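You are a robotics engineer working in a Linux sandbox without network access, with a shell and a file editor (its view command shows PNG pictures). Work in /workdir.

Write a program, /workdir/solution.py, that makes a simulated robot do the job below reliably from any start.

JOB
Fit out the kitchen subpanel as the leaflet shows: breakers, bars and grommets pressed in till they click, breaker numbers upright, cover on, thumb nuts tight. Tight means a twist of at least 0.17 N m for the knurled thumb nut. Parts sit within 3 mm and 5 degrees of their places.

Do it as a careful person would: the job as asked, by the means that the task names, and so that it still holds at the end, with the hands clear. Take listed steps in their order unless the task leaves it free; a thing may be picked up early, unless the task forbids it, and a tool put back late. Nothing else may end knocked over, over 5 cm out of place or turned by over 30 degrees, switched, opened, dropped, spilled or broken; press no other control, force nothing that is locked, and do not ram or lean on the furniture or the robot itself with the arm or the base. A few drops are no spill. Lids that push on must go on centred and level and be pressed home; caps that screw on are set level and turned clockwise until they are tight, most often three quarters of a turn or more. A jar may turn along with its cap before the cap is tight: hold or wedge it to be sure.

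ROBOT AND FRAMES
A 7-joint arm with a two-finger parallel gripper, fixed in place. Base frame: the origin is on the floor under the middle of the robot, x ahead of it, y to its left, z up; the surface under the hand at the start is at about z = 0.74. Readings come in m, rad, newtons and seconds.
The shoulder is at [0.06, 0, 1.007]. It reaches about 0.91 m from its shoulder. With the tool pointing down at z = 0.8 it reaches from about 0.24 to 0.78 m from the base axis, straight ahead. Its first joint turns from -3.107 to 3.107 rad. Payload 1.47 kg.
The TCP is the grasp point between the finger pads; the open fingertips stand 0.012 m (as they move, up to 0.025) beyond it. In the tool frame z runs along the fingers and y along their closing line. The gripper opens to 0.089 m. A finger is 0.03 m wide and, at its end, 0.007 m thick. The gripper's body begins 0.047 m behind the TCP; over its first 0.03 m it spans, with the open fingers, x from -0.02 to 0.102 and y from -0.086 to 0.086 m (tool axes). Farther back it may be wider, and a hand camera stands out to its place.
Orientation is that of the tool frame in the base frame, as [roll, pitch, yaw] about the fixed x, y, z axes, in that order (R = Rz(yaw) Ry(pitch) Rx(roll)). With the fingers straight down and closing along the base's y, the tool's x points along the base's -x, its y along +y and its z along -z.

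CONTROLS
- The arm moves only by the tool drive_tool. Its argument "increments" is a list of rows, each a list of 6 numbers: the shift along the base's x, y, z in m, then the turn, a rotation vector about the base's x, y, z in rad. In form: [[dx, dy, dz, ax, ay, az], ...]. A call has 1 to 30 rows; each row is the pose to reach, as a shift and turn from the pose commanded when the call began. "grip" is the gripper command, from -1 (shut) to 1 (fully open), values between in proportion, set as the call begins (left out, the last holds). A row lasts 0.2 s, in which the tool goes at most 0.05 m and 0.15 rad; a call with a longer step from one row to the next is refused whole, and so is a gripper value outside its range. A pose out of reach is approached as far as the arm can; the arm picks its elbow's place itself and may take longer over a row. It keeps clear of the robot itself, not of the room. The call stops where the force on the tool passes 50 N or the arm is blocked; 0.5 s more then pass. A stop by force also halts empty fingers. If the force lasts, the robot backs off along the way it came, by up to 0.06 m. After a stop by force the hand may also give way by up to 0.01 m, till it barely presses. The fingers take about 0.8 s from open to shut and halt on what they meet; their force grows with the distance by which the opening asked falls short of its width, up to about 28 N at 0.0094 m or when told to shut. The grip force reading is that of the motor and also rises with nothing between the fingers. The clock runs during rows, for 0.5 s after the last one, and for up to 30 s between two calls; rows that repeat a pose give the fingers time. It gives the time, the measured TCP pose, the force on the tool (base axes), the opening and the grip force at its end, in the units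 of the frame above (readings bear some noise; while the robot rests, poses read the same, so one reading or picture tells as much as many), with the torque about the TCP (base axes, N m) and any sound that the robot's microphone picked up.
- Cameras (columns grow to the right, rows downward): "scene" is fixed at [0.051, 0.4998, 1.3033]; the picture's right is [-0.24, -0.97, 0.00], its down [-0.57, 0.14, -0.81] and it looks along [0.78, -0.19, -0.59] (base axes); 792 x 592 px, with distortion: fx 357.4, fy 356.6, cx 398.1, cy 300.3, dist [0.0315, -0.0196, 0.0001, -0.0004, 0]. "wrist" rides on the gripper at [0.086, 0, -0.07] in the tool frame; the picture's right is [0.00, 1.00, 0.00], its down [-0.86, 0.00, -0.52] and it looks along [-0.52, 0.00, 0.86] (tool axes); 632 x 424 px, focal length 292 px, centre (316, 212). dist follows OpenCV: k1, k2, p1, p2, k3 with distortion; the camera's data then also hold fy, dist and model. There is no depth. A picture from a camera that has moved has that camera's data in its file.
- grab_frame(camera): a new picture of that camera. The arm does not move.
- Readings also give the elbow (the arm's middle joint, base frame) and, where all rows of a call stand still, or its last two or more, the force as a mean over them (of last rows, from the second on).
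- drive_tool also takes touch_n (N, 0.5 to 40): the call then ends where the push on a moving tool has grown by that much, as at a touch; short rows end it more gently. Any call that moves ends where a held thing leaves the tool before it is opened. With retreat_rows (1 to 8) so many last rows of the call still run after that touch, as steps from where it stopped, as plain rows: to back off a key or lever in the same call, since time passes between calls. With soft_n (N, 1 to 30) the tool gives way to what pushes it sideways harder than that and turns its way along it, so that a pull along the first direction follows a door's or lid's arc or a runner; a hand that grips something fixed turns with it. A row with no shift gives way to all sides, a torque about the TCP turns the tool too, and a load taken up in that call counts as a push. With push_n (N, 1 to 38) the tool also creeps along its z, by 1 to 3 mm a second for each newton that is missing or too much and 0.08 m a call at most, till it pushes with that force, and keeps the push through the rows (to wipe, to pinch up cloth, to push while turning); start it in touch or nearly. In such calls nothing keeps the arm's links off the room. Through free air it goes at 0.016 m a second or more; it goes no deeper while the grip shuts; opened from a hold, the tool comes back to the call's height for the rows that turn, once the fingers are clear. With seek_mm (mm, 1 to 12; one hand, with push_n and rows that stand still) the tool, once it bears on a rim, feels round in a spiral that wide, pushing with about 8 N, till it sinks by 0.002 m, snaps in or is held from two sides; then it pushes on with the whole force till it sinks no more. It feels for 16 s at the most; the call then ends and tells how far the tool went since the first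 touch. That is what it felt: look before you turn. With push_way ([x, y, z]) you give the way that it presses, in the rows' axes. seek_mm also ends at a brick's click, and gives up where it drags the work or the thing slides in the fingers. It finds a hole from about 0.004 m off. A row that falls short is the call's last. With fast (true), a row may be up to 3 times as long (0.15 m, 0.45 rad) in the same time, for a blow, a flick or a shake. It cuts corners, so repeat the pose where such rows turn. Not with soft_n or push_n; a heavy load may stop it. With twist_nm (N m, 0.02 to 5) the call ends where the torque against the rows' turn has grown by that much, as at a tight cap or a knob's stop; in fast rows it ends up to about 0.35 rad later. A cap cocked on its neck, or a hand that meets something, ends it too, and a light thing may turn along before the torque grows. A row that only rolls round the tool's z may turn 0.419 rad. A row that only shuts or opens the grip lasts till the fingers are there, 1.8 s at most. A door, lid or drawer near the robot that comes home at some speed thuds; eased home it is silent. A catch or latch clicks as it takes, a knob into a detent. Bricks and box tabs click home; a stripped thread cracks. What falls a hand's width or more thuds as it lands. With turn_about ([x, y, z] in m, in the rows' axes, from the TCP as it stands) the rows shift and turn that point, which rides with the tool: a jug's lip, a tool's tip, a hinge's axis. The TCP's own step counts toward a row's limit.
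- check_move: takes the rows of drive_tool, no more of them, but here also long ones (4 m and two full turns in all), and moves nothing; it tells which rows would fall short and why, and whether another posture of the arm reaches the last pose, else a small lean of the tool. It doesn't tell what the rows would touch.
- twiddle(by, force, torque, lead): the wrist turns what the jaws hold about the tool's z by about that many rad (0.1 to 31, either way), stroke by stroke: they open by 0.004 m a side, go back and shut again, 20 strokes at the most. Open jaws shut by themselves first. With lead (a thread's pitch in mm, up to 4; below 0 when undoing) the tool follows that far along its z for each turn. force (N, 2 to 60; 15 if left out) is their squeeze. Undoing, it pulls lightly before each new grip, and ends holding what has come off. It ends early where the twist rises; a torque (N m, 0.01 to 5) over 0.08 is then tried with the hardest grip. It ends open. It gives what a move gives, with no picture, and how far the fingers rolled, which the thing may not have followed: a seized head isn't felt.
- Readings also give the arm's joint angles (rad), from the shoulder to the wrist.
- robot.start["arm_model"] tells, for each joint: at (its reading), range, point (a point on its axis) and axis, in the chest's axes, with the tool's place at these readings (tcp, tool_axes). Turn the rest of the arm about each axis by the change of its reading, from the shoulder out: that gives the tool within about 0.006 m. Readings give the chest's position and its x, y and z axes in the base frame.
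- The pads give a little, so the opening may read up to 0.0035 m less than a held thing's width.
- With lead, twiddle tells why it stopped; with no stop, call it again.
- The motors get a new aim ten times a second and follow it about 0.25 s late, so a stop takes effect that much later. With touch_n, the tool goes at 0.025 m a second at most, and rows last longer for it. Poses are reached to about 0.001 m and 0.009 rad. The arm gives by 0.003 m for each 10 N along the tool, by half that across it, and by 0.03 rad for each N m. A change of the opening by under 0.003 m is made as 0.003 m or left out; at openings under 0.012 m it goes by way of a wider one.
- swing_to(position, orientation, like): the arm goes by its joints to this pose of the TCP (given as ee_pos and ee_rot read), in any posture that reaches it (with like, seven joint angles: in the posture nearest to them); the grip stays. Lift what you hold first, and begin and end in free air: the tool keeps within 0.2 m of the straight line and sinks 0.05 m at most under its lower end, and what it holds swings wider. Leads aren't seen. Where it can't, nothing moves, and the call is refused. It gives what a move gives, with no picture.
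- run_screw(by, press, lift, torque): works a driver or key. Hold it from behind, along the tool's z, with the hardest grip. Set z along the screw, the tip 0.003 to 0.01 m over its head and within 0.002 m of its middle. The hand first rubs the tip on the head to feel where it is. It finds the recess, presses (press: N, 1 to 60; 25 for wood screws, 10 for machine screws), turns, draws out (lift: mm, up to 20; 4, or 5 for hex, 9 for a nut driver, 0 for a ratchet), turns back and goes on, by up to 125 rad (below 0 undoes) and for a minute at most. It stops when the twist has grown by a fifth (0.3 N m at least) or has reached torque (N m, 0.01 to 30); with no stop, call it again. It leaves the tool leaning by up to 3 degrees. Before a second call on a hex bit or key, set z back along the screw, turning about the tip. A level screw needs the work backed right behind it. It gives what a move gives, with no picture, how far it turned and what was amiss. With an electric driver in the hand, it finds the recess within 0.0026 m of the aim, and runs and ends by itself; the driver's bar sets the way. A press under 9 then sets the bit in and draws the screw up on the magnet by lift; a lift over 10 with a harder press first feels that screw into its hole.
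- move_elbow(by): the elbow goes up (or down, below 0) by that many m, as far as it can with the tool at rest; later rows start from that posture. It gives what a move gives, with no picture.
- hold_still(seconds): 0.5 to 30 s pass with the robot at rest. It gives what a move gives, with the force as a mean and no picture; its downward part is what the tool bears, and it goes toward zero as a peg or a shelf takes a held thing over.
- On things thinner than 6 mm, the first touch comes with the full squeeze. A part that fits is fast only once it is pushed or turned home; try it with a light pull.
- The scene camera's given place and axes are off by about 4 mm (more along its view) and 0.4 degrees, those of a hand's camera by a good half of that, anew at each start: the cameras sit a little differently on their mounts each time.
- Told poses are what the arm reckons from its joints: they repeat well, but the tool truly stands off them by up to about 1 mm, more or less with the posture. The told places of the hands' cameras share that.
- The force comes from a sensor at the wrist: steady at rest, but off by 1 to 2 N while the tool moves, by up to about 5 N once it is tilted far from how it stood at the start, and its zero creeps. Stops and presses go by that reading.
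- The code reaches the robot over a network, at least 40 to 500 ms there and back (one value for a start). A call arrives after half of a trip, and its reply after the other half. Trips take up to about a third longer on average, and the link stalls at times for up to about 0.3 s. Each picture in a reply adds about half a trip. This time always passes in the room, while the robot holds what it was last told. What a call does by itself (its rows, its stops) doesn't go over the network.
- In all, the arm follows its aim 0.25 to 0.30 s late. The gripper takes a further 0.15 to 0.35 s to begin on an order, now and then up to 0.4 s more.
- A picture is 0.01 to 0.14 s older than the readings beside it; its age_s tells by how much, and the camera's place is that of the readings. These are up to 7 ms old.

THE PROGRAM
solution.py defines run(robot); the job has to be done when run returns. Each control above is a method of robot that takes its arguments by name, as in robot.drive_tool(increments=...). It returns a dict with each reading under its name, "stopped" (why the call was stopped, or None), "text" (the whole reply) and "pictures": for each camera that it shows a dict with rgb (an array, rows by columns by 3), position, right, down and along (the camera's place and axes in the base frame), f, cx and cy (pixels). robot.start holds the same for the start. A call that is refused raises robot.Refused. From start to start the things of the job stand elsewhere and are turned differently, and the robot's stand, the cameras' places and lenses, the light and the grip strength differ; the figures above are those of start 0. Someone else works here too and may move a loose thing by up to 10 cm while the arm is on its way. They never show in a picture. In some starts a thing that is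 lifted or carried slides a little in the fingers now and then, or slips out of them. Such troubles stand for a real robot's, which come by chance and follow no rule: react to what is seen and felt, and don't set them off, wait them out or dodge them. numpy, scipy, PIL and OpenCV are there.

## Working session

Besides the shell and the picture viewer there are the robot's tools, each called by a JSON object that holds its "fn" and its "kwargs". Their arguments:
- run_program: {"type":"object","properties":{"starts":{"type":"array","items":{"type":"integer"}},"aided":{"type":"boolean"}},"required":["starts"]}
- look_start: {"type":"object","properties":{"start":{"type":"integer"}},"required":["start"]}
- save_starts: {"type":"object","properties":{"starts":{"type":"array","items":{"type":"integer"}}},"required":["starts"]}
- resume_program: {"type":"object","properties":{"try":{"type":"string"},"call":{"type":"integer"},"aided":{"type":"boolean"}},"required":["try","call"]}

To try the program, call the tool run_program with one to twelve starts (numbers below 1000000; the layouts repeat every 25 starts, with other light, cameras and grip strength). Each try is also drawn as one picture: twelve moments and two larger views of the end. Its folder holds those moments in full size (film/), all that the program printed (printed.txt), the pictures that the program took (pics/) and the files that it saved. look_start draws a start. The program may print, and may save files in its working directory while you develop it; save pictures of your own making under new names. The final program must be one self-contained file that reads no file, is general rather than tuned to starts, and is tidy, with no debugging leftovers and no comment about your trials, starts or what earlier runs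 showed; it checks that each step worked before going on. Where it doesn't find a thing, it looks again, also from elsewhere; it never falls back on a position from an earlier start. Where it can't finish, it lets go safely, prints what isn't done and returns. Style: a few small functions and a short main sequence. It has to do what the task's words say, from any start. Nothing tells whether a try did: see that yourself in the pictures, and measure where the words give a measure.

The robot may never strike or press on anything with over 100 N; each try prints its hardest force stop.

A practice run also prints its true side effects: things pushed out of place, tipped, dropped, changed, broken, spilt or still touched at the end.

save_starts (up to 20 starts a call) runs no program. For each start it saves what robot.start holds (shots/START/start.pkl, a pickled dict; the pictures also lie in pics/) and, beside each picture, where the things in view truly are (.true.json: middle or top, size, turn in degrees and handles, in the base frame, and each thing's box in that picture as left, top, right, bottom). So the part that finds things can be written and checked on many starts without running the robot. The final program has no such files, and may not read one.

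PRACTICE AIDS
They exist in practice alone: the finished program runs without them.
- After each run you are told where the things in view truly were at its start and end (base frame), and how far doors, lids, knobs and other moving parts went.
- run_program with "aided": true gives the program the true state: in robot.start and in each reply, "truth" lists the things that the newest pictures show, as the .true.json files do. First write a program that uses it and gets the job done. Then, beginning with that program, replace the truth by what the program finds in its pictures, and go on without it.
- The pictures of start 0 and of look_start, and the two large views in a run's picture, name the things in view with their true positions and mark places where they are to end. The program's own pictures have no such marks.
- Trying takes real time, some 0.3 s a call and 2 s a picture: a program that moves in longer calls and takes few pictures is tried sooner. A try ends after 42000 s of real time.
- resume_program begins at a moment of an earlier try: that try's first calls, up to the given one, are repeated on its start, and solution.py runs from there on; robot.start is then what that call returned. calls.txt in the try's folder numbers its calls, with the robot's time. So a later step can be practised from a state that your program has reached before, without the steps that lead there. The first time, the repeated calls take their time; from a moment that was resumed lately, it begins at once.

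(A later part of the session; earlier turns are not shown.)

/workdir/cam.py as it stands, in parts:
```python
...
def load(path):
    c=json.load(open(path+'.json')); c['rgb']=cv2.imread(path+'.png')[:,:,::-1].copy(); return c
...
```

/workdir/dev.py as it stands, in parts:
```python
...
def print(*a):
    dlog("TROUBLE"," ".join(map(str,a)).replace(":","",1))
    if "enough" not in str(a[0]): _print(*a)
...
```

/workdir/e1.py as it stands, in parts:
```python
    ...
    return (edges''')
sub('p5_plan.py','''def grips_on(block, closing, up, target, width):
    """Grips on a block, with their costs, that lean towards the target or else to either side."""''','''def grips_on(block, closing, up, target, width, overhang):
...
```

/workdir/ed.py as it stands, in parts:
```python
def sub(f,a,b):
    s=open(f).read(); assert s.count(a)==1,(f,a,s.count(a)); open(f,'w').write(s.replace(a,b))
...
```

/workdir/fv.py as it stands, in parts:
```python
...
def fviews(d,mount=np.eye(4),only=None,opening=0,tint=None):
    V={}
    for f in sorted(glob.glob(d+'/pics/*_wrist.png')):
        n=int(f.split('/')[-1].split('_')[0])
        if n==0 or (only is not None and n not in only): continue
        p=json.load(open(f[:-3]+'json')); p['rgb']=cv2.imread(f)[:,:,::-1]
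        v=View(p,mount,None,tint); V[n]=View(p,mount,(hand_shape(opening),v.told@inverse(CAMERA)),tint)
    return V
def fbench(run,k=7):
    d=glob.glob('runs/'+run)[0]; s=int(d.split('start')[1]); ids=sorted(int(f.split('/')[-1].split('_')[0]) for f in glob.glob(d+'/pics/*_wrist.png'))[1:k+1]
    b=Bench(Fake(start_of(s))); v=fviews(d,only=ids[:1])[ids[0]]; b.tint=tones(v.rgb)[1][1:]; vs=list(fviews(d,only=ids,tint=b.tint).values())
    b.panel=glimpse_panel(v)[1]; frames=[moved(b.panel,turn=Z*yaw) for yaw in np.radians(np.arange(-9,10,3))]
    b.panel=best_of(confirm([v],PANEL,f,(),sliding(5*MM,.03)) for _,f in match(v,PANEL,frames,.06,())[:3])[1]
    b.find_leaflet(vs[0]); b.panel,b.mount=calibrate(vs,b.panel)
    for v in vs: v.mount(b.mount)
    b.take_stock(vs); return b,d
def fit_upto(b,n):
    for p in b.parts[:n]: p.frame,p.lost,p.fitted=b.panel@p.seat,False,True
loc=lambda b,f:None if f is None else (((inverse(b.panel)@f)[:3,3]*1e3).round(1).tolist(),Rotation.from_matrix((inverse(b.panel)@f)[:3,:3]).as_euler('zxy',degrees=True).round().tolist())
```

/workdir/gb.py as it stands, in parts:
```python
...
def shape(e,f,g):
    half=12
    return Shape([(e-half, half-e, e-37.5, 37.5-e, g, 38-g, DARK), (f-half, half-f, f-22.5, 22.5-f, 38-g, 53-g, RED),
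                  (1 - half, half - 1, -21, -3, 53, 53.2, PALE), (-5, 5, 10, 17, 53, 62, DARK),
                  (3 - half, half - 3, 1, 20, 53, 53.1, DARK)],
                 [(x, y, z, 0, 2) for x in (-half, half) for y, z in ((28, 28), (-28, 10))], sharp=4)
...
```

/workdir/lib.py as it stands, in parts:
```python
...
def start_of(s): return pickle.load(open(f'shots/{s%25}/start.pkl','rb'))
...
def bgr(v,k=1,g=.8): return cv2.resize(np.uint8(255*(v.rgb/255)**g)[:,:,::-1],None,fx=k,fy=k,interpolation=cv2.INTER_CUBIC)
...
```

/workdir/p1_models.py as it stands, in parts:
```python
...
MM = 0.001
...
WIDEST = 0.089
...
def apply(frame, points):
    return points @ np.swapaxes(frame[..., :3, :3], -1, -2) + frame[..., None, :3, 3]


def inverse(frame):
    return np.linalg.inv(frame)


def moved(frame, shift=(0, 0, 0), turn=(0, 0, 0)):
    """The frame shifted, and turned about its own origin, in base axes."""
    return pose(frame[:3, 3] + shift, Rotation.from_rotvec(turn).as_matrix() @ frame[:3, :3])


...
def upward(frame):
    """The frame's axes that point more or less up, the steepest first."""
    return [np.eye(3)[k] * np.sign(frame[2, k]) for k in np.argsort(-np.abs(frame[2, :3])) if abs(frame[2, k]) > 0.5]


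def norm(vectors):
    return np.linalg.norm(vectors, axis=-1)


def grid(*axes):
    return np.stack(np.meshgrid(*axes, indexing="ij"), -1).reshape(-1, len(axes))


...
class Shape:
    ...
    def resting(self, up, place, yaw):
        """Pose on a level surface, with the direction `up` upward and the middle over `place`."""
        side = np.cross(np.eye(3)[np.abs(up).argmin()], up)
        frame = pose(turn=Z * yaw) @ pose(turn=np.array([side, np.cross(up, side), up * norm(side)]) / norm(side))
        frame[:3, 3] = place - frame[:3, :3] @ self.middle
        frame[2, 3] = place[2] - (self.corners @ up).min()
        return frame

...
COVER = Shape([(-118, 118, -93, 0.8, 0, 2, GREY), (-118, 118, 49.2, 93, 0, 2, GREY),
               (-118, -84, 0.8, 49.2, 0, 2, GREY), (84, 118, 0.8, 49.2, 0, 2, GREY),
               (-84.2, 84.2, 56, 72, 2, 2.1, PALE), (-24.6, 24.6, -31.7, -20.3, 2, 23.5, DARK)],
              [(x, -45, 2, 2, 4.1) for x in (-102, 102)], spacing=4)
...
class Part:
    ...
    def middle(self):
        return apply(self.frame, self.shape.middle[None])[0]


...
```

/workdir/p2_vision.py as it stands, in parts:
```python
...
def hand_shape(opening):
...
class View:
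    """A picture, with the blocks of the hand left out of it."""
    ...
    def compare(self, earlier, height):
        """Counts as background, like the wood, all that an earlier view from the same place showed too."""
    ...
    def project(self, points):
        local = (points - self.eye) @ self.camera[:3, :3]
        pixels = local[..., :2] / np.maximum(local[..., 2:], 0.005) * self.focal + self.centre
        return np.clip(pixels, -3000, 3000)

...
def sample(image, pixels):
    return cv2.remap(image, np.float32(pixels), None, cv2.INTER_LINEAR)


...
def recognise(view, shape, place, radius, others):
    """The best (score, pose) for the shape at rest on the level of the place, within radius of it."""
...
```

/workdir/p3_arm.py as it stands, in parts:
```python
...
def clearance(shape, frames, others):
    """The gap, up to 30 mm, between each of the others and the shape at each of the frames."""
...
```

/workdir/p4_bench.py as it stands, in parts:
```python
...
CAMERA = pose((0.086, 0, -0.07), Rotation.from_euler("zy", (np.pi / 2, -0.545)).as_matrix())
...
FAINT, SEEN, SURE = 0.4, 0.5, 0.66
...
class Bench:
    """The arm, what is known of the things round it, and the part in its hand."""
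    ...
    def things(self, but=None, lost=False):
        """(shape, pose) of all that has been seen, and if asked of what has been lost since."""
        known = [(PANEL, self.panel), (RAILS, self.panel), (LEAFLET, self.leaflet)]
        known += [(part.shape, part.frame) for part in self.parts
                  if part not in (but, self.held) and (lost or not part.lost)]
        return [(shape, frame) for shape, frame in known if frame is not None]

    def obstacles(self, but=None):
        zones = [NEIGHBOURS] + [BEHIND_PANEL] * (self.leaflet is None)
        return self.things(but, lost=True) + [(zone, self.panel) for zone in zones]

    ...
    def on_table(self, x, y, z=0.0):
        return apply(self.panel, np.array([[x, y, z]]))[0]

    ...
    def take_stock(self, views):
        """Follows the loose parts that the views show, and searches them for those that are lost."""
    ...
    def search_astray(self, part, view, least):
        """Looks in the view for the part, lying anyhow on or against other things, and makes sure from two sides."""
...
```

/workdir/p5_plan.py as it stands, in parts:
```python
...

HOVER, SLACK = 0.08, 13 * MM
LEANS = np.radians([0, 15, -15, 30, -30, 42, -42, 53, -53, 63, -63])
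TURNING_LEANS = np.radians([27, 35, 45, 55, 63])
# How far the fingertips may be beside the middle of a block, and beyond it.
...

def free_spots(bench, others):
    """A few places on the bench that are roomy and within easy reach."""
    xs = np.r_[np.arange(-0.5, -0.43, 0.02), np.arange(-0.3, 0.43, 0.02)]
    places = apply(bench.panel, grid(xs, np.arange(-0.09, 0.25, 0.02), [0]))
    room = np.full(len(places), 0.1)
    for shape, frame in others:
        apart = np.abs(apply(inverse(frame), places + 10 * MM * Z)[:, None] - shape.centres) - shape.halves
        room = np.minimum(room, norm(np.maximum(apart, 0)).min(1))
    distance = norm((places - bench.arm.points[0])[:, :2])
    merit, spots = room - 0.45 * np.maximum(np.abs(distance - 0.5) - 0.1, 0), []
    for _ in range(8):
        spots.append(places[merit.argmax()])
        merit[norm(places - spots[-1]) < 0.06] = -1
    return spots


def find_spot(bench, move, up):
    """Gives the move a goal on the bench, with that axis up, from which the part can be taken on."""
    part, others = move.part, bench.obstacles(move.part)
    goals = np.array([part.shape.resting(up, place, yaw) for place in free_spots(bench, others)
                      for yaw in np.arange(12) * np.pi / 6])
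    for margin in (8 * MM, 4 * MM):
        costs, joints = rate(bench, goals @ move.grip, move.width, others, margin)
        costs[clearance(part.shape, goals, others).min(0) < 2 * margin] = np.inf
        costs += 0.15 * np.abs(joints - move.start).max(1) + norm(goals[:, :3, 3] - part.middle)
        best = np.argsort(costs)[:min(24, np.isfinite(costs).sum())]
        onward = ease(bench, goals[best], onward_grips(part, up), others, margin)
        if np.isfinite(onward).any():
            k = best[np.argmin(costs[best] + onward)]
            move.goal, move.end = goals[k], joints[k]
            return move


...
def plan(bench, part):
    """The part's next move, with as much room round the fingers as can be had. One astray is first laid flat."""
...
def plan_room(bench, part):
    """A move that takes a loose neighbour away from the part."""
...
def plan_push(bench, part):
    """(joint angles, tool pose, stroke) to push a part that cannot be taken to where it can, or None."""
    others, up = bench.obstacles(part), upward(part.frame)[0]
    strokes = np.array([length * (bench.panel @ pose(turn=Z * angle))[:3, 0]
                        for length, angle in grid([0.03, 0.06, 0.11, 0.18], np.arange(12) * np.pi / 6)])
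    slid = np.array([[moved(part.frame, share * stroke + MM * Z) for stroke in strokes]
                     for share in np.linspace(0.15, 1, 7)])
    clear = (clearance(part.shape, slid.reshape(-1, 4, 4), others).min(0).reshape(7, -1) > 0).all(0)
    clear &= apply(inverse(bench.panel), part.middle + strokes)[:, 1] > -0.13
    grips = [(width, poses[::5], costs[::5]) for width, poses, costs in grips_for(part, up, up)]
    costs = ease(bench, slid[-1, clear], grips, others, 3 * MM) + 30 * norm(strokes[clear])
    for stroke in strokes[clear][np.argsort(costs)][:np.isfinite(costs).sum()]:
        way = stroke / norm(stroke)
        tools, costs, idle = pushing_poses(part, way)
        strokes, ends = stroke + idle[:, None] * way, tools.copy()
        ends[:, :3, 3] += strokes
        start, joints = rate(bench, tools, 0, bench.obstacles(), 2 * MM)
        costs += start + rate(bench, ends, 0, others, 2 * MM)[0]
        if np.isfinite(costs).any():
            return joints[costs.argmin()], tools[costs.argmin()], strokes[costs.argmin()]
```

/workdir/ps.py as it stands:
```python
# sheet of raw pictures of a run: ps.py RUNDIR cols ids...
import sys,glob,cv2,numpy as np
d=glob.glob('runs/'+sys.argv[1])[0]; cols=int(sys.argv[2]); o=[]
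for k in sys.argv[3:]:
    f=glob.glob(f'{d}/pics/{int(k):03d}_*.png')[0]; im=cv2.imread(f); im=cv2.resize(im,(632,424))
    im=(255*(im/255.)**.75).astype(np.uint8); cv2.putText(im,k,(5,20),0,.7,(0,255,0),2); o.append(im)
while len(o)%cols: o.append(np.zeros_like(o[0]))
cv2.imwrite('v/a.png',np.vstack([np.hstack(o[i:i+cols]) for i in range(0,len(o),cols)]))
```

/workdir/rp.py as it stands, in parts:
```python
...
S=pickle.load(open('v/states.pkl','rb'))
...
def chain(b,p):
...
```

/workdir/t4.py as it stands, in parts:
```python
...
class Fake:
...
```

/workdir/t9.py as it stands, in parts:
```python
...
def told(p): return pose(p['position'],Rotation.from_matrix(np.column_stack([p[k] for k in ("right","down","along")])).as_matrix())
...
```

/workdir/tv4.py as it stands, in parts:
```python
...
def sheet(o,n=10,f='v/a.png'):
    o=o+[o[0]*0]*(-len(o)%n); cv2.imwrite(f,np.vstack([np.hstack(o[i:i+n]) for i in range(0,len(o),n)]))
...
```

```bash
cd /workdir; export OMP_NUM_THREADS=1 OPENBLAS_NUM_THREADS=1; python3 ps.py 023_start229 3 398 400 403 414 417 424 441 459 474; cat ns.py; ls runs | cut -d_ -f1 | uniq -c | tr '\n' ' '; for d in runs/022_* runs/023_*; do grep -H "missed\|in the way\|not get\|where it" $d/printed.txt | cut -c6-; done
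```

```text
from lib import *
import re
P={p.name:p for p in parts_in_order()}
for d in sorted(glob.glob('runs/01[4-9]*')+glob.glob('runs/0[2-9]*')):
    if not os.path.exists(d+'/log.pkl') or (len(sys.argv)>1 and sys.argv[1] not in d): continue
    L=pickle.load(open(d+'/log.pkl','rb')); st=[l for l in L if l[0]=='state']
    if not st: continue
    panel=st[0][1]; PIC=[l for l in L if l[0]=='pic']; n=0; drop=False; loc=lambda c:(apply(inverse(panel),np.array([c]))[0]*1e3).round().astype(int).tolist(); first=None
    for l in open(d+'/log.txt'):
        m=re.match(r'(\d+) (\w+).* t [\d.]+ (\[.*?\])',l)
        if m:
            n=int(m.group(1)); pos=eval(m.group(3))
            if first is None: first=pos
        if l.startswith('MOVE'): last=l; drop=False; first=None; done=False
        if l.startswith('DROP'): drop=True
        if m and 'left the tool' in l and not drop and not done and m.group(2)=='swing_to':
            done=True; name=next(k for k in P if last[5:].startswith(k)); before={tuple(t['centre']) for e in PIC if e[1]<n for t in e[4] or []}
            T=next((t for e in PIC if e[1]>n for t in e[4] or [] if key(P[name]) in t['name'] and 'leaflet' not in t['name'] and min([norm(np.array(t['centre'])-b) for b in before])>.003),None)
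            print(d[5:],n,name,'True' in last,'from',loc(first)[:2],'stop',loc(pos),'lands',T and (loc(T['centre']),T['tilt']))
      1 003       1 004       1 006       1 007       4 008       2 009      12 010       1 011       4 012       4 013       6 014      12 015      12 016      10 017      12 018      12 019       8 020       6 021      12 022      12 023 022_start197/printed.txt:right grommet: the grip missed
022_start210/printed.txt:left nut: the grip missed
022_start213/printed.txt:grey breaker: it is not where it was
022_start214/printed.txt:grey breaker: something is in the way of the fingers
022_start215/printed.txt:left red breaker: the grip missed
023_start225/printed.txt:left grommet: the arm does not get there
023_start226/printed.txt:blue breaker: the grip missed
023_start227/printed.txt:grey breaker: it is not where it was
023_start228/printed.txt:white bar: the grip missed
023_start229/printed.txt:green bar: something is in the way of the fingers
023_start229/printed.txt:left grommet: the grip missed
023_start229/printed.txt:left grommet: the grip missed
023_start229/printed.txt:left grommet: the grip missed
023_start229/printed.txt:right grommet: it is not where it was
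023_start230/printed.txt:left grommet: the grip missed
023_start230/printed.txt:right grommet: the grip missed
```

View /workdir/v/a.png

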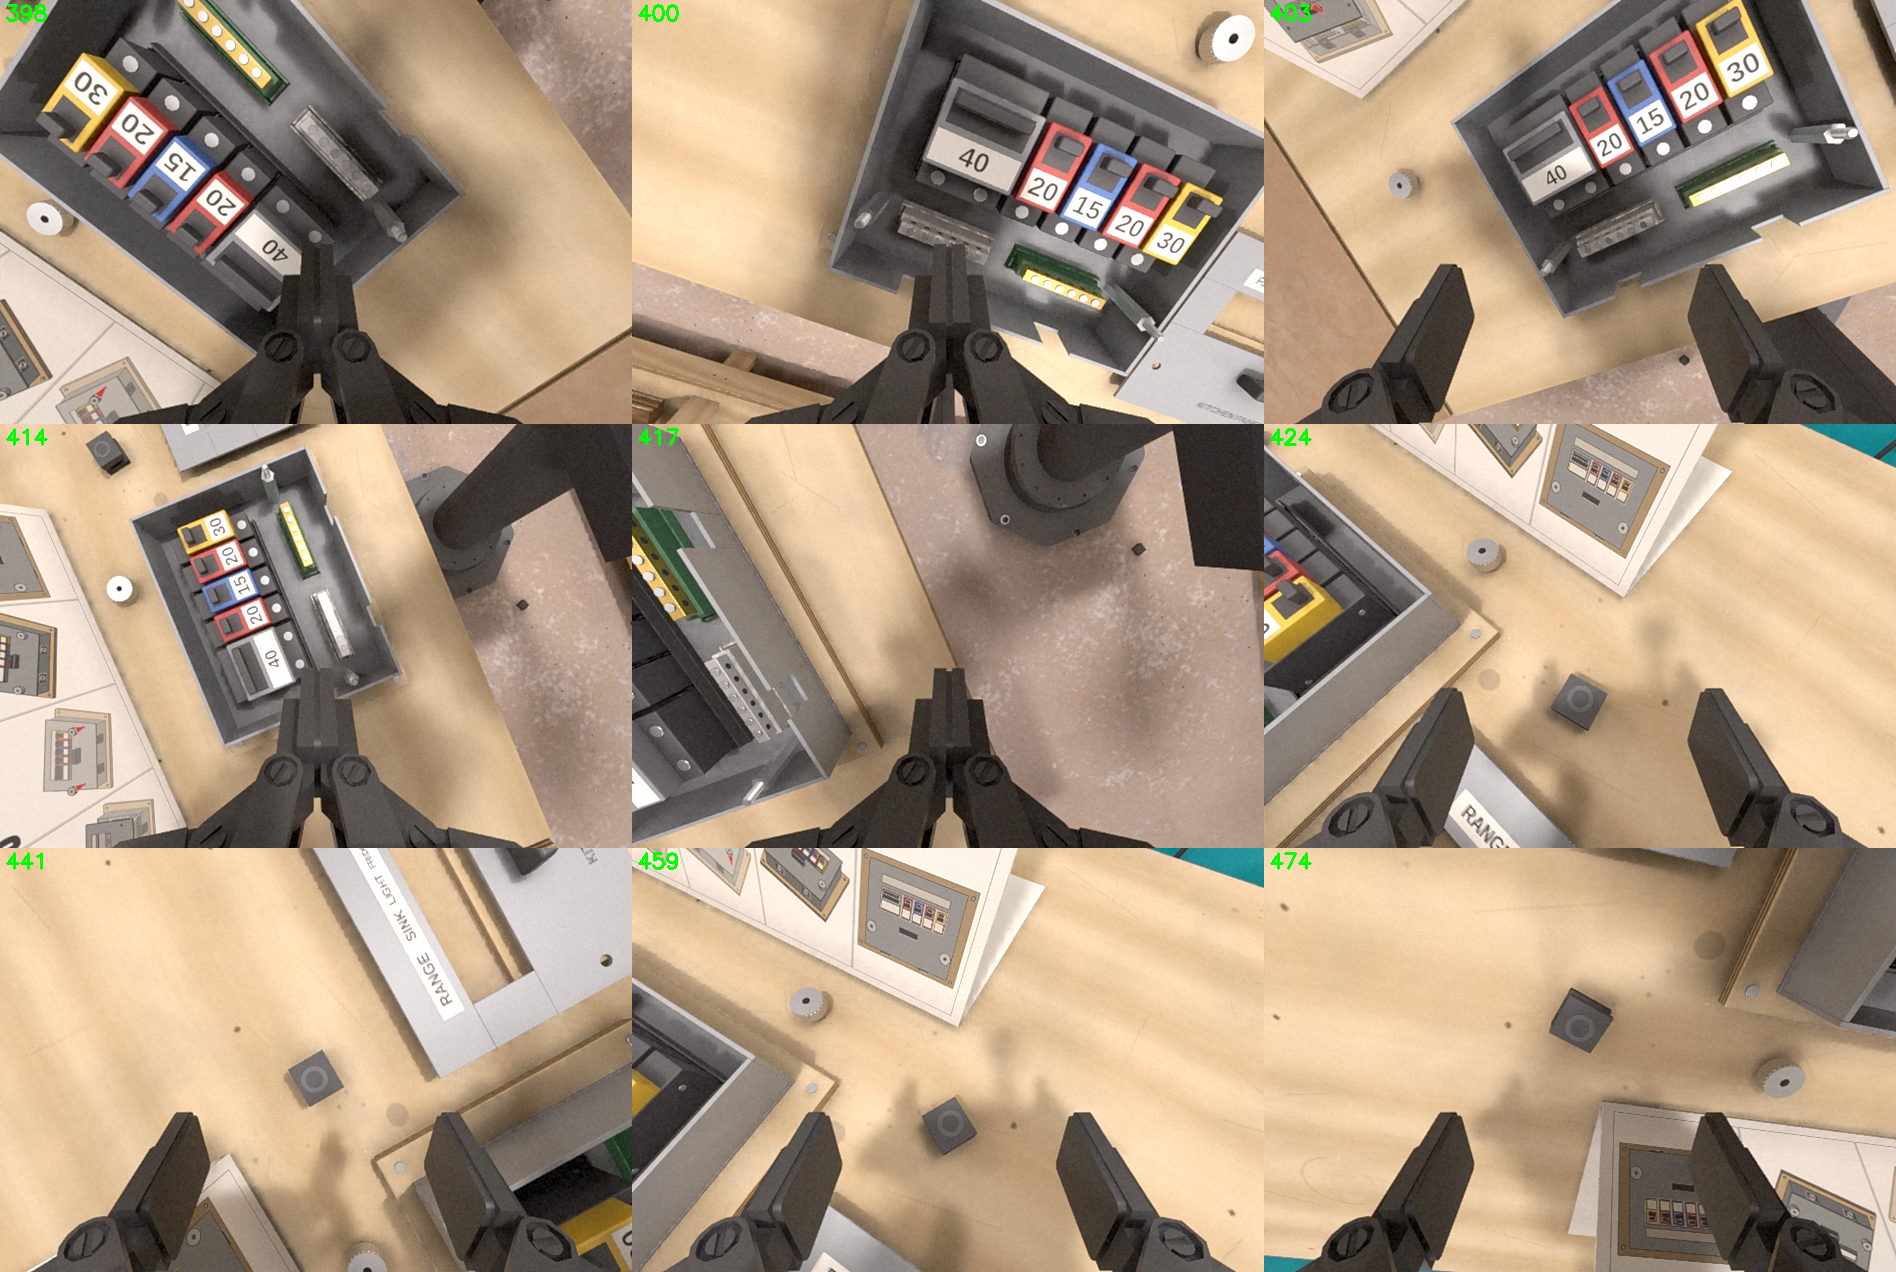

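```bash
cd /workdir; export OMP_NUM_THREADS=1 OPENBLAS_NUM_THREADS=1; python3 ns.py 2>&1 | cut -c1-170
```

```text
014_start18 280 right red breaker True from [-216, -30] stop [245, -64, 225] lands ([171, -62, 24], 90)
014_start18 515 left grommet False from [345, 118] stop [330, 134, 147] lands ([367, 117, 7], 90)
014_start22 63 left red breaker True from [-499, -89] stop [-273, 44, 175] lands ([-364, 37, 31], 0)
014_start22 417 left grommet False from [-249, 40] stop [-267, 14, 141] lands ([-355, -64, 8], 90)
015_start24 135 blue breaker False from [-283, -38] stop [-278, -34, 127] lands ([-269, -26, 12], 90)
015_start24 418 right grommet True from [422, 151] stop [202, 97, 165] lands ([299, 151, 93], 0)
015_start24 467 right grommet True from [300, 151] stop [177, 92, 154] lands ([267, 155, 14], 90)
015_start24 499 right grommet True from [297, 149] stop [142, 56, 157] lands ([228, 171, 7], 90)
016_start51 181 right red breaker True from [-221, 51] stop [-226, 92, 250] lands ([-280, 179, 11], 90)
016_start51 479 left grommet True from [-219, 52] stop [-150, 10, 151] lands None
016_start59 716 right grommet True from [-298, -10] stop [-138, -1, 151] lands ([-228, 46, 6], 90)
016_start63 773 right nut False from [-103, -131] stop [-189, -14, 124] lands ([-182, -19, 7], 0)
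016_start68 1071 green bar True from [-294, -93] stop [-294, -93, 117] lands None
017_start80 203 right nut False from [-19, -135] stop [358, 99, 111] lands ([363, 111, 8], 0)
017_start85 277 right nut False from [162, 101] stop [214, 110, 109] lands None
019_start114 139 right red breaker False from [-225, -19] stop [-214, -32, 149] lands ([-200, -66, 13], 90)
019_start114 305 left grommet False from [323, 108] stop [303, 145, 108] lands ([398, 106, 7], 90)
019_start114 404 left nut True from [-295, -78] stop [-152, -41, 165] lands ([-190, 78, 8], 180)
019_start114 507 left nut True from [-284, -49] stop [-147, -38, 165] lands ([-156, -38, 9], 0)
019_start114 534 left nut True from [-241, 30] stop [-163, -2, 161] lands ([-174, 22, 12], 90)
019_start117 239 green bar False from [378, 170] stop [385, 164, 110] lands ([363, 164, 7], 90)
019_start117 400 left nut True from [-163, 9] stop [-135, -13, 151] lands ([-253, 30, 8], 180)
020_start173 225 right red breaker False from [-257, 21] stop [-249, 95, 145] lands ([-194, 56, 9], 90)
020_start174 412 white bar True from [401, 191] stop [333, 193, 139] lands ([374, 195, 15], 0)
020_start174 1450 right nut True from [281, 91] stop [250, 80, 131] lands ([223, 68, 8], 180)
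020_start179 199 right red breaker True from [-439, -89] stop [-378, -6, 227] lands ([-375, 85, 12], 90)
020_start179 471 green bar False from [326, 148] stop [-55, 128, 193] lands ([-141, 196, 36], 70)
020_start183 521 right grommet True from [-300, -90] stop [-157, -41, 160] lands ([-190, -78, 15], 90)
021_start173 73 left red breaker False from [-283, 55] stop [-270, 94, 148] lands ([-224, 102, 28], 0)
021_start173 307 left grommet False from [264, 283] stop [344, 150, 110] lands ([374, 165, 12], 90)
```

```bash
cd /workdir; export OMP_NUM_THREADS=1 OPENBLAS_NUM_THREADS=1; cat rp.py; sed -n 170,190p p1_models.py
```

```text
# random placements: python3 rp.py seed n [mode]
from lib import *
S=pickle.load(open('v/states.pkl','rb'))
def case(seed,mode):
    rng=np.random.default_rng(seed); s=int(rng.integers(25)); panel,leaf,fr=S[s]; b=Bench(Fake(start_of(s))); b.panel,b.leaflet=panel,leaf
    i=int(rng.choice([0,0,1,2,3,5,6,7,8,10,11])); p=b.parts[i]
    for k,(q,f) in enumerate(zip(b.parts,fr)):
        q.frame=f; q.lost=f is None
        if k<i: q.frame,q.fitted,q.lost=panel@q.seat,True,False
    for _ in range(3000):
        ups=p.shape.rests if mode!='far' else ([Z] if i in(0,10,11) else [Z,X,-X,X,-X] if i<5 else [Z,Y,Y,Y] if i<7 else [Y])
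        place=b.on_table(rng.uniform(-.37,.45),rng.uniform(-.17,.29)); p.frame=p.shape.resting(ups[rng.integers(len(ups))],place,rng.uniform(0,7)); p.lost=False
        r=norm((place-b.arm.points[0])[:2]); g=clearance(p.shape,p.frame[None],b.obstacles(p)).min()
        if mode=='far' and .7<r<(.79 if i==0 else .85) and g>.015: return b,p,s
        if mode=='tight' and r<.8 and .001<g<.015: return b,p,s
        if mode=='any' and r<.8 and .001<g: return b,p,s
    return case(seed+99991,mode)
def chain(b,p):
    txt=''
    for k in range(8):
        m=plan(b,p)
        if m is None:
            r=plan_push(b,p)
            if r: txt+='P'; p.frame=moved(p.frame,r[2]*(1-.005/norm(r[2]))); continue
            try: m=plan_room(b,p); txt+='R'
            except Trouble: return txt+'!'
        txt+='F' if m.final else 's' if upward(m.goal)[0]@m.up>.5 else 't'
        m.part.frame=m.goal; b.shunned+=[m.start,m.end]
        if m.final: return txt
    return txt+'!loop'
if __name__=='__main__':
    from collections import Counter
    C=Counter(); t=time.time(); mode=sys.argv[3]
    for seed in (range(int(sys.argv[1]),int(sys.argv[2])) if sys.argv[2]!='-' else map(int,sys.argv[1].split(','))):
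        b,p,s=case(seed,mode); loc=inverse(b.panel); m=apply(loc,p.middle[None])[0]; r=norm((p.middle-b.arm.points[0])[:2]); up=upward(p.frame)[0]
        g=clearance(p.shape,p.frame[None],b.obstacles(p))[:,0]; lf=apply(inverse(b.leaflet),p.middle[None])[0]
        txt=chain(b,p); C[txt]+=1
        if '!' in txt: print(seed,s,p.name,up.astype(int),(m[:2]*1e3).round(),f'r{r:.2f} gap{g.min()*1e3:.0f} to',g.argmin(),'lf',(lf[:2]*1e3).round(),txt,flush=True)
    print(C.most_common(),f'{time.time()-t:.0f}s')
               (-84.2, 84.2, 56, 72, 2, 2.1, PALE), (-24.6, 24.6, -31.7, -20.3, 2, 23.5, DARK)],
              [(x, -45, 2, 2, 4.1) for x in (-102, 102)], spacing=4)
LEAFLET = Shape([(-210, 210, 0, 1, 0, 282, GREY)]
                + [(-208, 208, y, y + 60, 0, z, ANY) for y, z in ((1, 280), (61, 210), (121, 140))],
                sharp=1, spacing=8)
RAILS = Shape([(185, 201, -136, 26, 0, 12, WOOD), (375, 391, -136, 26, 0, 12, WOOD), (200, 376, -66, -44, 0, 6, WOOD)],
              sharp=0)  # the cover's rest, in the panel's frame
LINK = Shape([(-45, 45, -45, 45, -45, 45, ANY)], sharp=0)

# Zones to keep out of, in the panel's frame: the kits on either side, the room that the leaflet
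# may take till it has been seen, and the layer in which loose things lie.
NEIGHBOURS = Shape([(475, 1200, -125, 35, 0, 45, ANY), (555, 1200, -140, 170, 0, 45, ANY),
                    (615, 1200, -140, 170, 0, 200, ANY), (555, 1200, 165, 450, 0, 285, ANY),
                    (-555, -1200, 40, 450, 0, 130, ANY)], sharp=0)
BEHIND_PANEL = Shape([(-300, 300, 140, 450, 0, 180, ANY), (-300, 300, 200, 450, 180, 280, ANY)], sharp=0)
BENCH_TOP = Shape([(-2000, 2000, -2000, 2000, -500, 0, ANY)], sharp=0)
LOW_LAYER = Shape([(-2000, 2000, -2000, 2000, -500, 58, ANY)], sharp=0)


@dataclass(eq=False)
class Part:
```

```bash
cd /workdir; export OMP_NUM_THREADS=1 OPENBLAS_NUM_THREADS=1; cat > t45.py <<'E'
from fv import *
b,d=fbench('023_start229'); fit_upto(b,7); I=inverse(b.panel)
V=fviews(d,b.mount,only=[355,390,395,398,400,414,417,419,438,454,471],opening=0,tint=b.tint)
W=fviews(d,b.mount,only=[403,424,441,459,474],opening=WIDEST,tint=b.tint)
p,q=b.parts[7:9]; p.lost=True
st=lambda t:print(t,[(x.name,x.lost,x.astray,loc(b,x.frame)) for x in (p,q)],flush=True)
print(b.take_stock([V[355]]).values()); st(355); p.lost=True
print(b.take_stock([V[390]]).values()); st(390)
v=V[395]; v.compare(V[355],b.panel[2,3]+.03); b.look_round=lambda s,f:[V[398],V[400]]
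R=recognise_astray
def spy(*a):
    r=R(*a); print('   astray',len(a[0]),round(r[0],2),loc(b,r[1])); return r
import lib; lib.recognise_astray=spy
b.search_astray(p,v,FAINT); st(395); p.lost=True
print(b.take_stock([V[414]]).values()); st(414)
b.look_round=lambda s,f:[V[417],V[419]]; b.search_astray(p,V[414],SEEN); st('414a')
for k,v in W.items(): print(k,'tool',loc(b,v.told@inverse(CAMERA)))
p.lost=True;q.lost=True
for k in (424,441,459,474):
    s,f=recognise(W[k],p.shape,b.on_table(.226,.091),.02,b.things(p)); print(k,round(s,2),loc(b,f))
E
python3 t45.py
```

```text
dict_values([np.float64(0.7441545209341667)])
355 [('left grommet', False, False, ([300.3, 61.7, 8.1], [90.0, -43.0, 90.0])), ('right grommet', np.False_, False, ([225.4, 91.1, 7.9], [-89.0, -80.0, -91.0]))]
dict_values([np.float64(0.40635989450158727)])
390 [('left grommet', True, False, ([300.3, 61.7, 8.1], [90.0, -43.0, 90.0])), ('right grommet', np.False_, False, ([225.4, 91.1, 7.9], [-89.0, -80.0, -91.0]))]
   astray 1 0.48 ([-53.2, -51.6, 76.5], [1.0, -9.0, 174.0])
   astray 1 0.48 ([-59.5, -18.5, 60.3], [147.0, 6.0, 11.0])
   astray 3 0.42 ([-48.8, -50.5, 46.0], [-1.0, 1.0, -7.0])
395 [('left grommet', False, np.True_, ([-48.8, -50.5, 46.0], [-1.0, 1.0, -7.0])), ('right grommet', np.False_, False, ([225.4, 91.1, 7.9], [-89.0, -80.0, -91.0]))]
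dict_values([np.float64(0.5402988001389877)])
414 [('left grommet', False, False, ([226.2, 91.2, 8.1], [-89.0, -80.0, -91.0])), ('right grommet', np.False_, False, ([226.3, 91.2, 8.0], [-89.0, -80.0, -91.0]))]
   astray 1 0.46 ([-68.2, -198.8, 15.5], [65.0, -11.0, 66.0])
   astray 1 0.43 ([52.9, -182.7, 13.7], [-57.0, 64.0, -0.0])
   astray 3 0.38 ([225.3, 90.6, 9.3], [-79.0, -81.0, -101.0])
414a [('left grommet', False, False, ([226.2, 91.2, 8.1], [-89.0, -80.0, -91.0])), ('right grommet', np.False_, False, ([226.3, 91.2, 8.0], [-89.0, -80.0, -91.0]))]
403 tool ([-39.6, -40.4, 174.4], [121.0, -22.0, -178.0])
424 tool ([242.7, 83.2, 108.8], [35.0, -37.0, -139.0])
441 tool ([191.9, 124.0, 110.6], [-154.0, 14.0, 153.0])
459 tool ([245.4, 95.4, 109.2], [46.0, -43.0, -146.0])
474 tool ([222.3, 143.1, 109.8], [-101.0, 0.0, 180.0])
424 0.83 ([225.5, 90.9, 8.2], [-89.0, -79.0, -91.0])
441 0.79 ([213.0, 98.8, 8.1], [-85.0, -89.0, -95.0])
459 0.52 ([227.9, 114.9, -0.0], [-28.0, -0.0, -0.0])
474 0.25 ([231.1, 105.0, 15.0], [0.0, -56.0, -90.0])
```

```bash
cd /workdir; export OMP_NUM_THREADS=1 OPENBLAS_NUM_THREADS=1; sed -n '/^def recognise(/,/^def /p' p2_vision.py; sed -n '/^def confirm(/,/^def /p' p2_vision.py;  sed -n '/^def blobs(/,/^def /p' p2_vision.py; cat ed.py; cat > t46.py <<'E'
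from rp import *
o=[]
for s in range(25):
    panel,leaf,fr=S[s]; st=start_of(s); v=View(st['pictures']['scene'],np.eye(4))
    g=grid(np.arange(330,-330,-3)*MM,np.arange(-560,560,3)*MM,[0])[:,[1,0,2]].reshape(220,-1,3)
    im=sample(bgr(v,g=.8),v.project(apply(panel,g)))
    for y in (-90,-190): cv2.line(im,(0,(330-y)//3),(400,(330-y)//3),(0,0,255),1)
    cv2.putText(im,f'{s} {panel[0,3]:.2f} {panel[1,3]:.2f}',(5,20),0,.6,(0,0,255),2); o.append(im)
sheet(o,5)
E
python3 t46.py
```

```text
def recognise(view, shape, place, radius, others):
    """The best (score, pose) for the shape at rest on the level of the place, within radius of it."""
    yaws = np.radians(np.arange(0, 360, 12))
    best = (0, None)
    for rests, doubt in ((shape.rests, 0), (shape.odd, 0.1)):
        frames = [shape.resting(up, place, yaw) for up in rests
                  for yaw in (yaws[:len(yaws) // len(shape.twins)] if up[2] else yaws)]
        for frame in distinct(match(view, shape, frames, radius, others), 12) if frames and best[0] < 0.6 else ():
            score, frame = confirm([view], shape, frame, others)
            overlap = -clearance(shape, frame[None], others).min()
            best = best_of([best, (score - doubt - 20 * max(overlap - 4 * MM, 0), frame)])
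    return best


def settled(view, shape, frame, solids):
def confirm(views, shape, frame, others, freedom=sliding()):
    """Refines a pose, and scores it by both edges and colours."""
    edges, frame = fit(views, shape, frame, freedom, others)
    edges += 0.14 * (shape is NUT and frame[2, 2] < -0.7)  # the rim of the hub is too faint to count in full
    return (edges + np.mean([match(view, shape, [frame], 0, others)[0][0] for view in views])) / 2, frame


def outlined(view, shape, frame, others):
def blobs(view, shape, panel, others):
    """(strength, place) of the patches round the panel that have about the shape's size, and its colour
    or, in a compared view, are new. Those seen from straight above count most."""
    step = 4 * MM
    points = apply(panel, grid(np.arange(-150, 125) * step, np.arange(-62, 112) * step, [10 * MM])).reshape(275, -1, 3)
    patch = -view.colours(points, ())[..., WOOD] if view.compared else view.colours(points, others)[..., shape.key]
    patch, width = np.maximum(patch, 0), min(shape.size / 6, 0.03) / step
    blob = cv2.GaussianBlur(patch, (0, 0), width) - cv2.GaussianBlur(patch, (0, 0), 2.5 * width)
    peaks = (blob == cv2.dilate(blob, np.ones((9, 9)))) & (blob > 0.04)
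    rays = points[peaks] - view.eye
    places = view.eye + rays * np.minimum(view.depths(points[peaks], others), 1)[:, None]
    return zip(-blob[peaks] * rays[:, 2] / norm(rays), places)


def distinct(found, count):
def sub(f,a,b):
    s=open(f).read(); assert s.count(a)==1,(f,a,s.count(a)); open(f,'w').write(s.replace(a,b))
def between(f,a,b,new):
    s=open(f).read(); i=s.index(a); j=s.index(b,i+1) if b else len(s); open(f,'w').write(s[:i]+new+s[j:])
```

View /workdir/v/a.png

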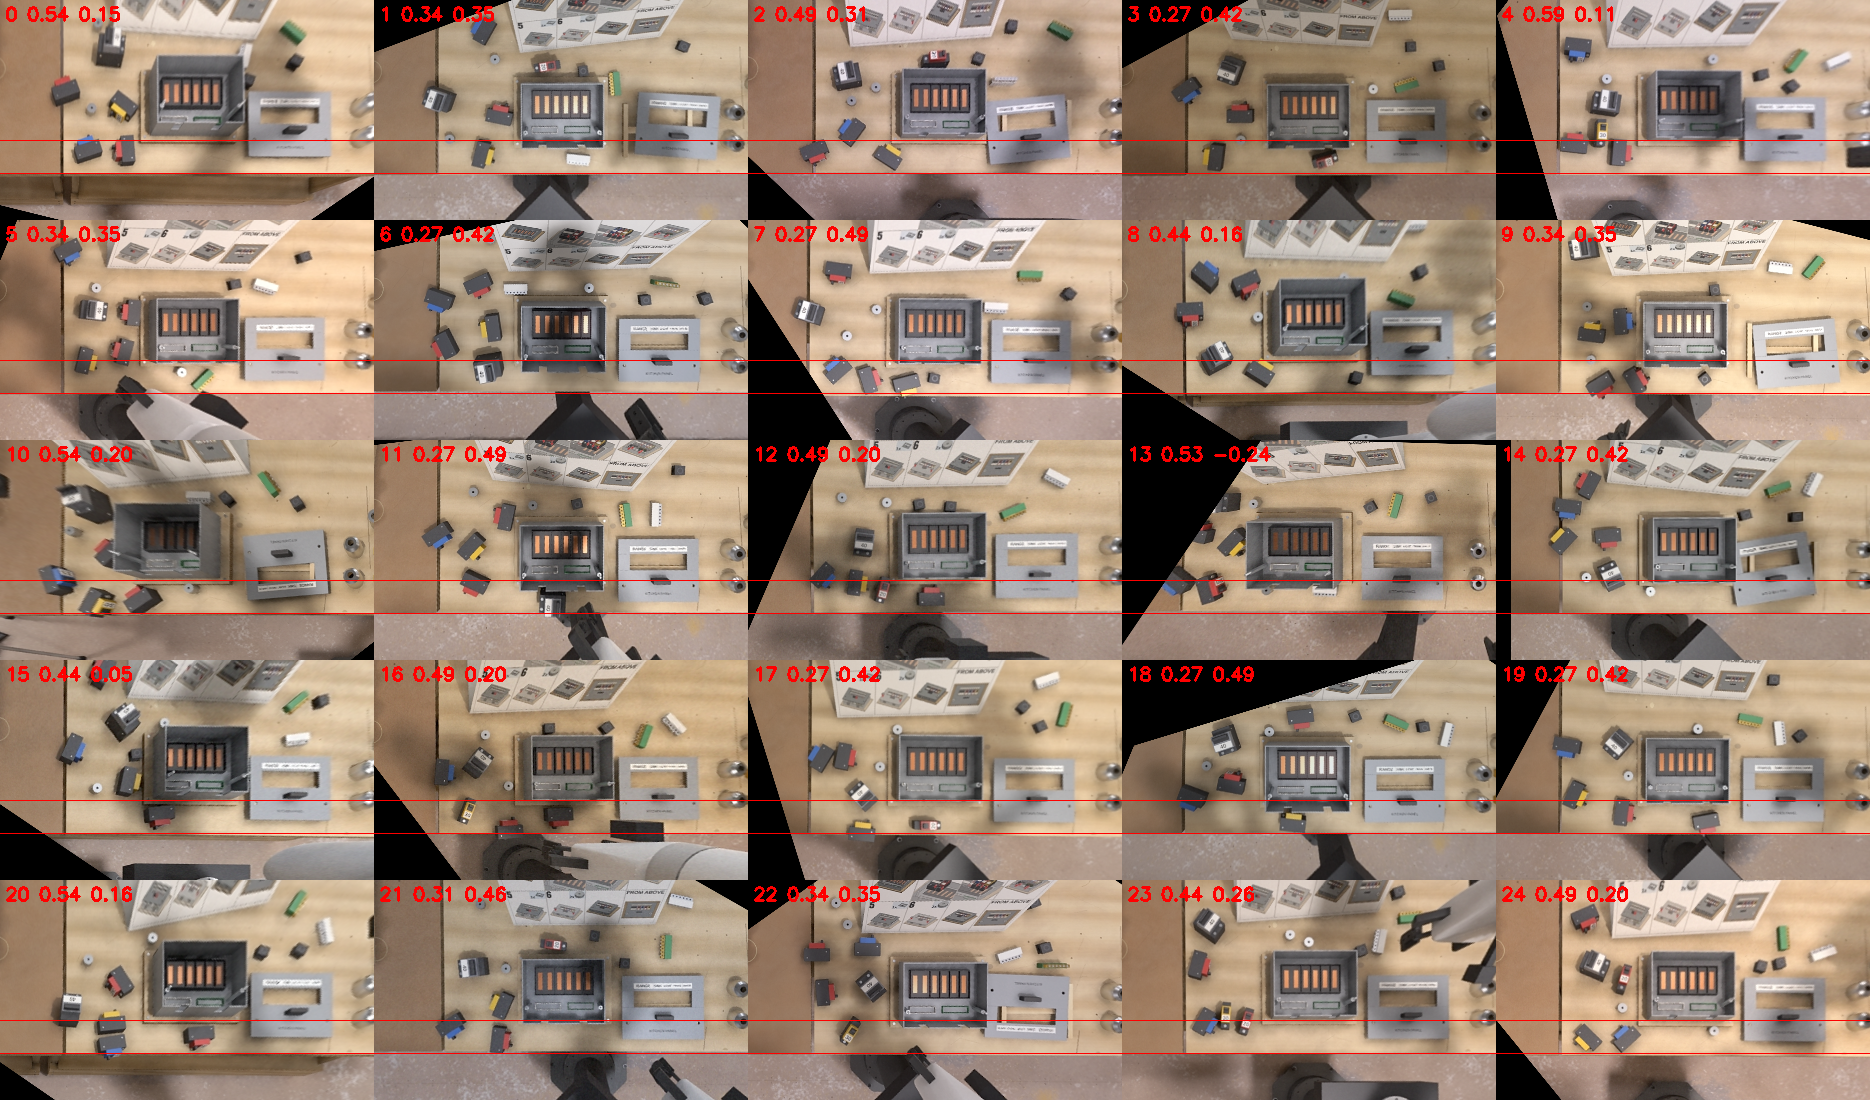

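```bash
cd /workdir; export OMP_NUM_THREADS=1 OPENBLAS_NUM_THREADS=1; sed -n '/^def settled(/,/^def guesses_astray/p' p2_vision.py; sed -n '/^def recognise_astray(/,/^def /p' p2_vision.py; grep -n "cache" p*.py; grep -n "^def breaker_shape" -B2 -A3 p1_models.py; cat > t47.py <<'E'
# whole-job planning on all layouts: spots, chain, carries over the panel.  t47.py a b tag
from rp import *
out=[]
for s in range(int(sys.argv[1]),int(sys.argv[2])):
    panel,leaf,fr=S[s]; b=Bench(Fake(start_of(s))); b.panel,b.leaflet=panel,leaf; I=inverse(panel)
    for q,f in zip(b.parts,fr): q.frame=f; q.lost=f is None
    for p in b.parts:
        b.shunned=[]; txt=''
        for k in range(8 if p.frame is not None and p.shape is not COVER else 0):
            m=plan(b,p)
            if m is None:
                r=plan_push(b,p)
                if r: txt+='P'; p.frame=moved(p.frame,r[2]*(1-.005/norm(r[2]))); continue
                try: m=plan_room(b,p); txt+='R'
                except Trouble: txt+='!'; break
            txt+='F' if m.final else 's' if upward(m.goal)[0]@m.up>.5 else 't'
            path=apply(I,b.arm.chain(np.linspace(m.start,m.end,30))[0][:,:3,3])
            gap=clearance(hand_shape(m.width+SLACK),(m.part.frame@m.grip)[None],b.obstacles(m.part)).min()
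            out.append(dict(s=s,name=m.part.name,final=m.final,path=path,cost=m.cost,gap=gap,goal=apply(I@m.goal,m.part.shape.middle[None])[0],r=norm((m.goal[:3,3]-b.arm.points[0])[:2]),dq=np.abs(m.end-m.start).max()))
            m.part.frame=m.goal; b.shunned+=[m.start,m.end]; b.arm.joints=m.end
            if m.final: break
        if txt and txt[-1]!='F': print(s,p.name,txt)
        p.frame,p.fitted,p.lost=panel@p.seat,True,False
pickle.dump(out,open(f'v/plan_{sys.argv[3]}_{sys.argv[1]}.pkl','wb'))
E
(time python3 t47.py 0 13 old) > v/o1.txt 2>&1 & python3 t47.py 13 25 old; wait; cat v/o1.txt
```

```text
def settled(view, shape, frame, solids):
    """The pose moved along the line of sight till the shape bears on one of the solids."""
    sight = apply(frame, shape.middle[None])[0] - view.eye
    line = np.array([moved(frame, sight / norm(sight) * depth) for depth in np.arange(-40, 40) * 2 * MM])
    sunk = np.maximum(-clearance(shape, line, solids).min(0), 0)
    return line[max(np.argmax(sunk > 3 * MM) - 2, 0)]


def guesses_astray(view, shape, place, others, solids):
def recognise_astray(views, shape, guesses, others, solids):
    """The best (score, pose) that grows from the guesses and neither floats over the solids nor sinks into them."""
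    found = [(0, frame) for frame in guesses]
    for count, freedom in ((52, floating(3 * MM, 0.12)), (12, floating(2 * MM, 0.08)), (4, floating(MM, 0.03))):
        found = [confirm(views, shape, frame, others, freedom) for _, frame in found[:count]]
        gaps = [abs(clearance(shape, frame[None], solids).min()) for _, frame in found]
        found = [(score - 15 * max(gap - 1.5 * MM, 0), frame) for (score, frame), gap in zip(found, gaps)]
        found.sort(key=lambda item: -item[0])
    return best_of(found)


def glimpse_panel(view):
121-
122-
123:def breaker_shape(colour, half):
124-    toggle = 5 if half < 20 else half - 1.7
125-    return Shape([(-half, half, -37.2, 37.2, 0, 38, DARK), (-half, half, -22.2, 22.2, 38, 53, colour),
126-                  (0.7 - half, half - 0.7, -21, -3, 53, 53.2, PALE), (-toggle, toggle, 10, 17, 53, 62, DARK),
6 left nut !

real	2m26.367s
user	2m23.344s
sys	0m1.944s
```

```bash
cd /workdir; export OMP_NUM_THREADS=1 OPENBLAS_NUM_THREADS=1; python3 - <<'E'
from ed import *
sub('p5_plan.py','''def free_spots(bench, others):
    """A few places on the bench that are roomy and within easy reach."""
    xs = np.r_[np.arange(-0.5, -0.43, 0.02), np.arange(-0.3, 0.43, 0.02)]
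    places = apply(bench.panel, grid(xs, np.arange(-0.09, 0.25, 0.02), [0]))''','''def free_spots(bench, others, inset):
    """A few places that are roomy, within easy reach and at least so far from the bench's front edge."""
    xs = np.r_[np.arange(-0.5, -0.43, 0.02), np.arange(-0.3, 0.43, 0.02)]
    places = apply(bench.panel, grid(xs, np.arange(FRONT_EDGE + inset, 0.25, 0.02), [0]))''')
sub('p5_plan.py','''    """Gives the move a goal on the bench, with that axis up, from which the part can be taken on."""
    part, others = move.part, bench.obstacles(move.part)
    goals = np.array([part.shape.resting(up, place, yaw) for place in free_spots(bench, others)
                      for yaw in np.arange(12) * np.pi / 6])
    for margin in (8 * MM, 4 * MM):
''','''    """Gives the move a goal on the bench, with that axis up, from which the part can be taken on.
    If it can be had, the goal is so far from the edge that a part which falls there stays on the bench."""
    part, others = move.part, bench.obstacles(move.part)
    for inset, margin in ((0.18, 8 * MM), (0.14, 8 * MM), (0.1, 8 * MM), (0.1, 4 * MM)):
        goals = np.array([part.shape.resting(up, place, yaw) for place in free_spots(bench, others, inset)
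                          for yaw in np.arange(12) * np.pi / 6])
''')
sub('p5_plan.py','''[:, 1] > -0.13''','''[:, 1] > FRONT_EDGE + 0.06''')
sub('p5_plan.py','''HOVER, SLACK = 0.08, 13 * MM
''','''HOVER, SLACK = 0.08, 13 * MM
FRONT_EDGE = -0.19  # the bench's, along the panel's y
''')
E
(time python3 t47.py 0 13 new) > v/o1.txt 2>&1 & python3 t47.py 13 25 new; wait; cat v/o1.txt; cat > t48.py <<'E'
import pickle,glob,sys,numpy as np,cv2
ims=[]
for tag in sys.argv[1:]:
    O=[m for f in glob.glob(f'v/plan_{tag}_*.pkl') for m in pickle.load(open(f,'rb'))]; N=[m for m in O if not m['final']]
    P=np.concatenate([m['path'] for m in O]); edge=P[:,1]+.19
    over=(abs(P[:,0])<.13)&(abs(P[:,1])<.1); PN=np.concatenate([m['path'] for m in N]); on=(abs(PN[:,0])<.13)&(abs(PN[:,1])<.1)
    print(tag,'moves',len(O),'set-downs',len(N),'| share of carry within 10/13/16 cm of edge (outside the box)',[round(float(((edge<e)&~over).mean()),3) for e in (.1,.13,.16)],'| over box in set-down moves',on.mean().round(3))
    print('   cost',np.percentile([m['cost'] for m in O],[50,90,99]).round(2),'gap',(np.percentile([m['gap'] for m in O],[1,10,50])*1e3).round(1),'r',np.percentile([m['r'] for m in N],[10,50,90,100]).round(2),'dq',np.mean([m['dq'] for m in O]).round(2),'spot Y',np.percentile([m['goal'][1] for m in N],[0,5,25,50,75,100]).round(2))
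    im=np.full((560,1000,3),255,np.uint8); px=lambda p:(int(p[0]*1e3+540),int(330-p[1]*1e3))
    cv2.rectangle(im,px((-.115,.09)),px((.115,-.09)),(0,0,0),2); cv2.line(im,px((-.6,-.19)),px((.6,-.19)),(0,0,0),2)
    for m in O: cv2.polylines(im,[np.int32([px(p) for p in m['path']])],False,(230,200,170) if m['final'] else (150,220,150),1)
    for m in N: cv2.circle(im,px(m['goal']+np.random.normal(size=3)*.003),3,(0,0,255),-1)
    cv2.putText(im,tag,(5,25),0,.8,(0,0,0),2); ims.append(im)
cv2.imwrite('v/a.png',np.hstack(ims))
E
python3 t48.py old new
```

```text
6 left nut !

real	2m8.829s
user	2m6.210s
sys	0m2.024s
old moves 581 set-downs 309 | share of carry within 10/13/16 cm of edge (outside the box) [0.066, 0.138, 0.2] | over box in set-down moves 0.042
   cost [1.08 2.58 3.81] gap [ 5.4 12.4 30. ] r [0.53 0.61 0.7  0.79] dq 1.72 spot Y [-0.09 -0.09 -0.07  0.03  0.13  0.21]
new moves 581 set-downs 309 | share of carry within 10/13/16 cm of edge (outside the box) [0.027, 0.042, 0.077] | over box in set-down moves 0.044
   cost [1.13 2.64 4.  ] gap [ 5.4 11.9 30. ] r [0.55 0.63 0.7  0.79] dq 1.86 spot Y [-0.09 -0.01 -0.01  0.07  0.13  0.21]
```

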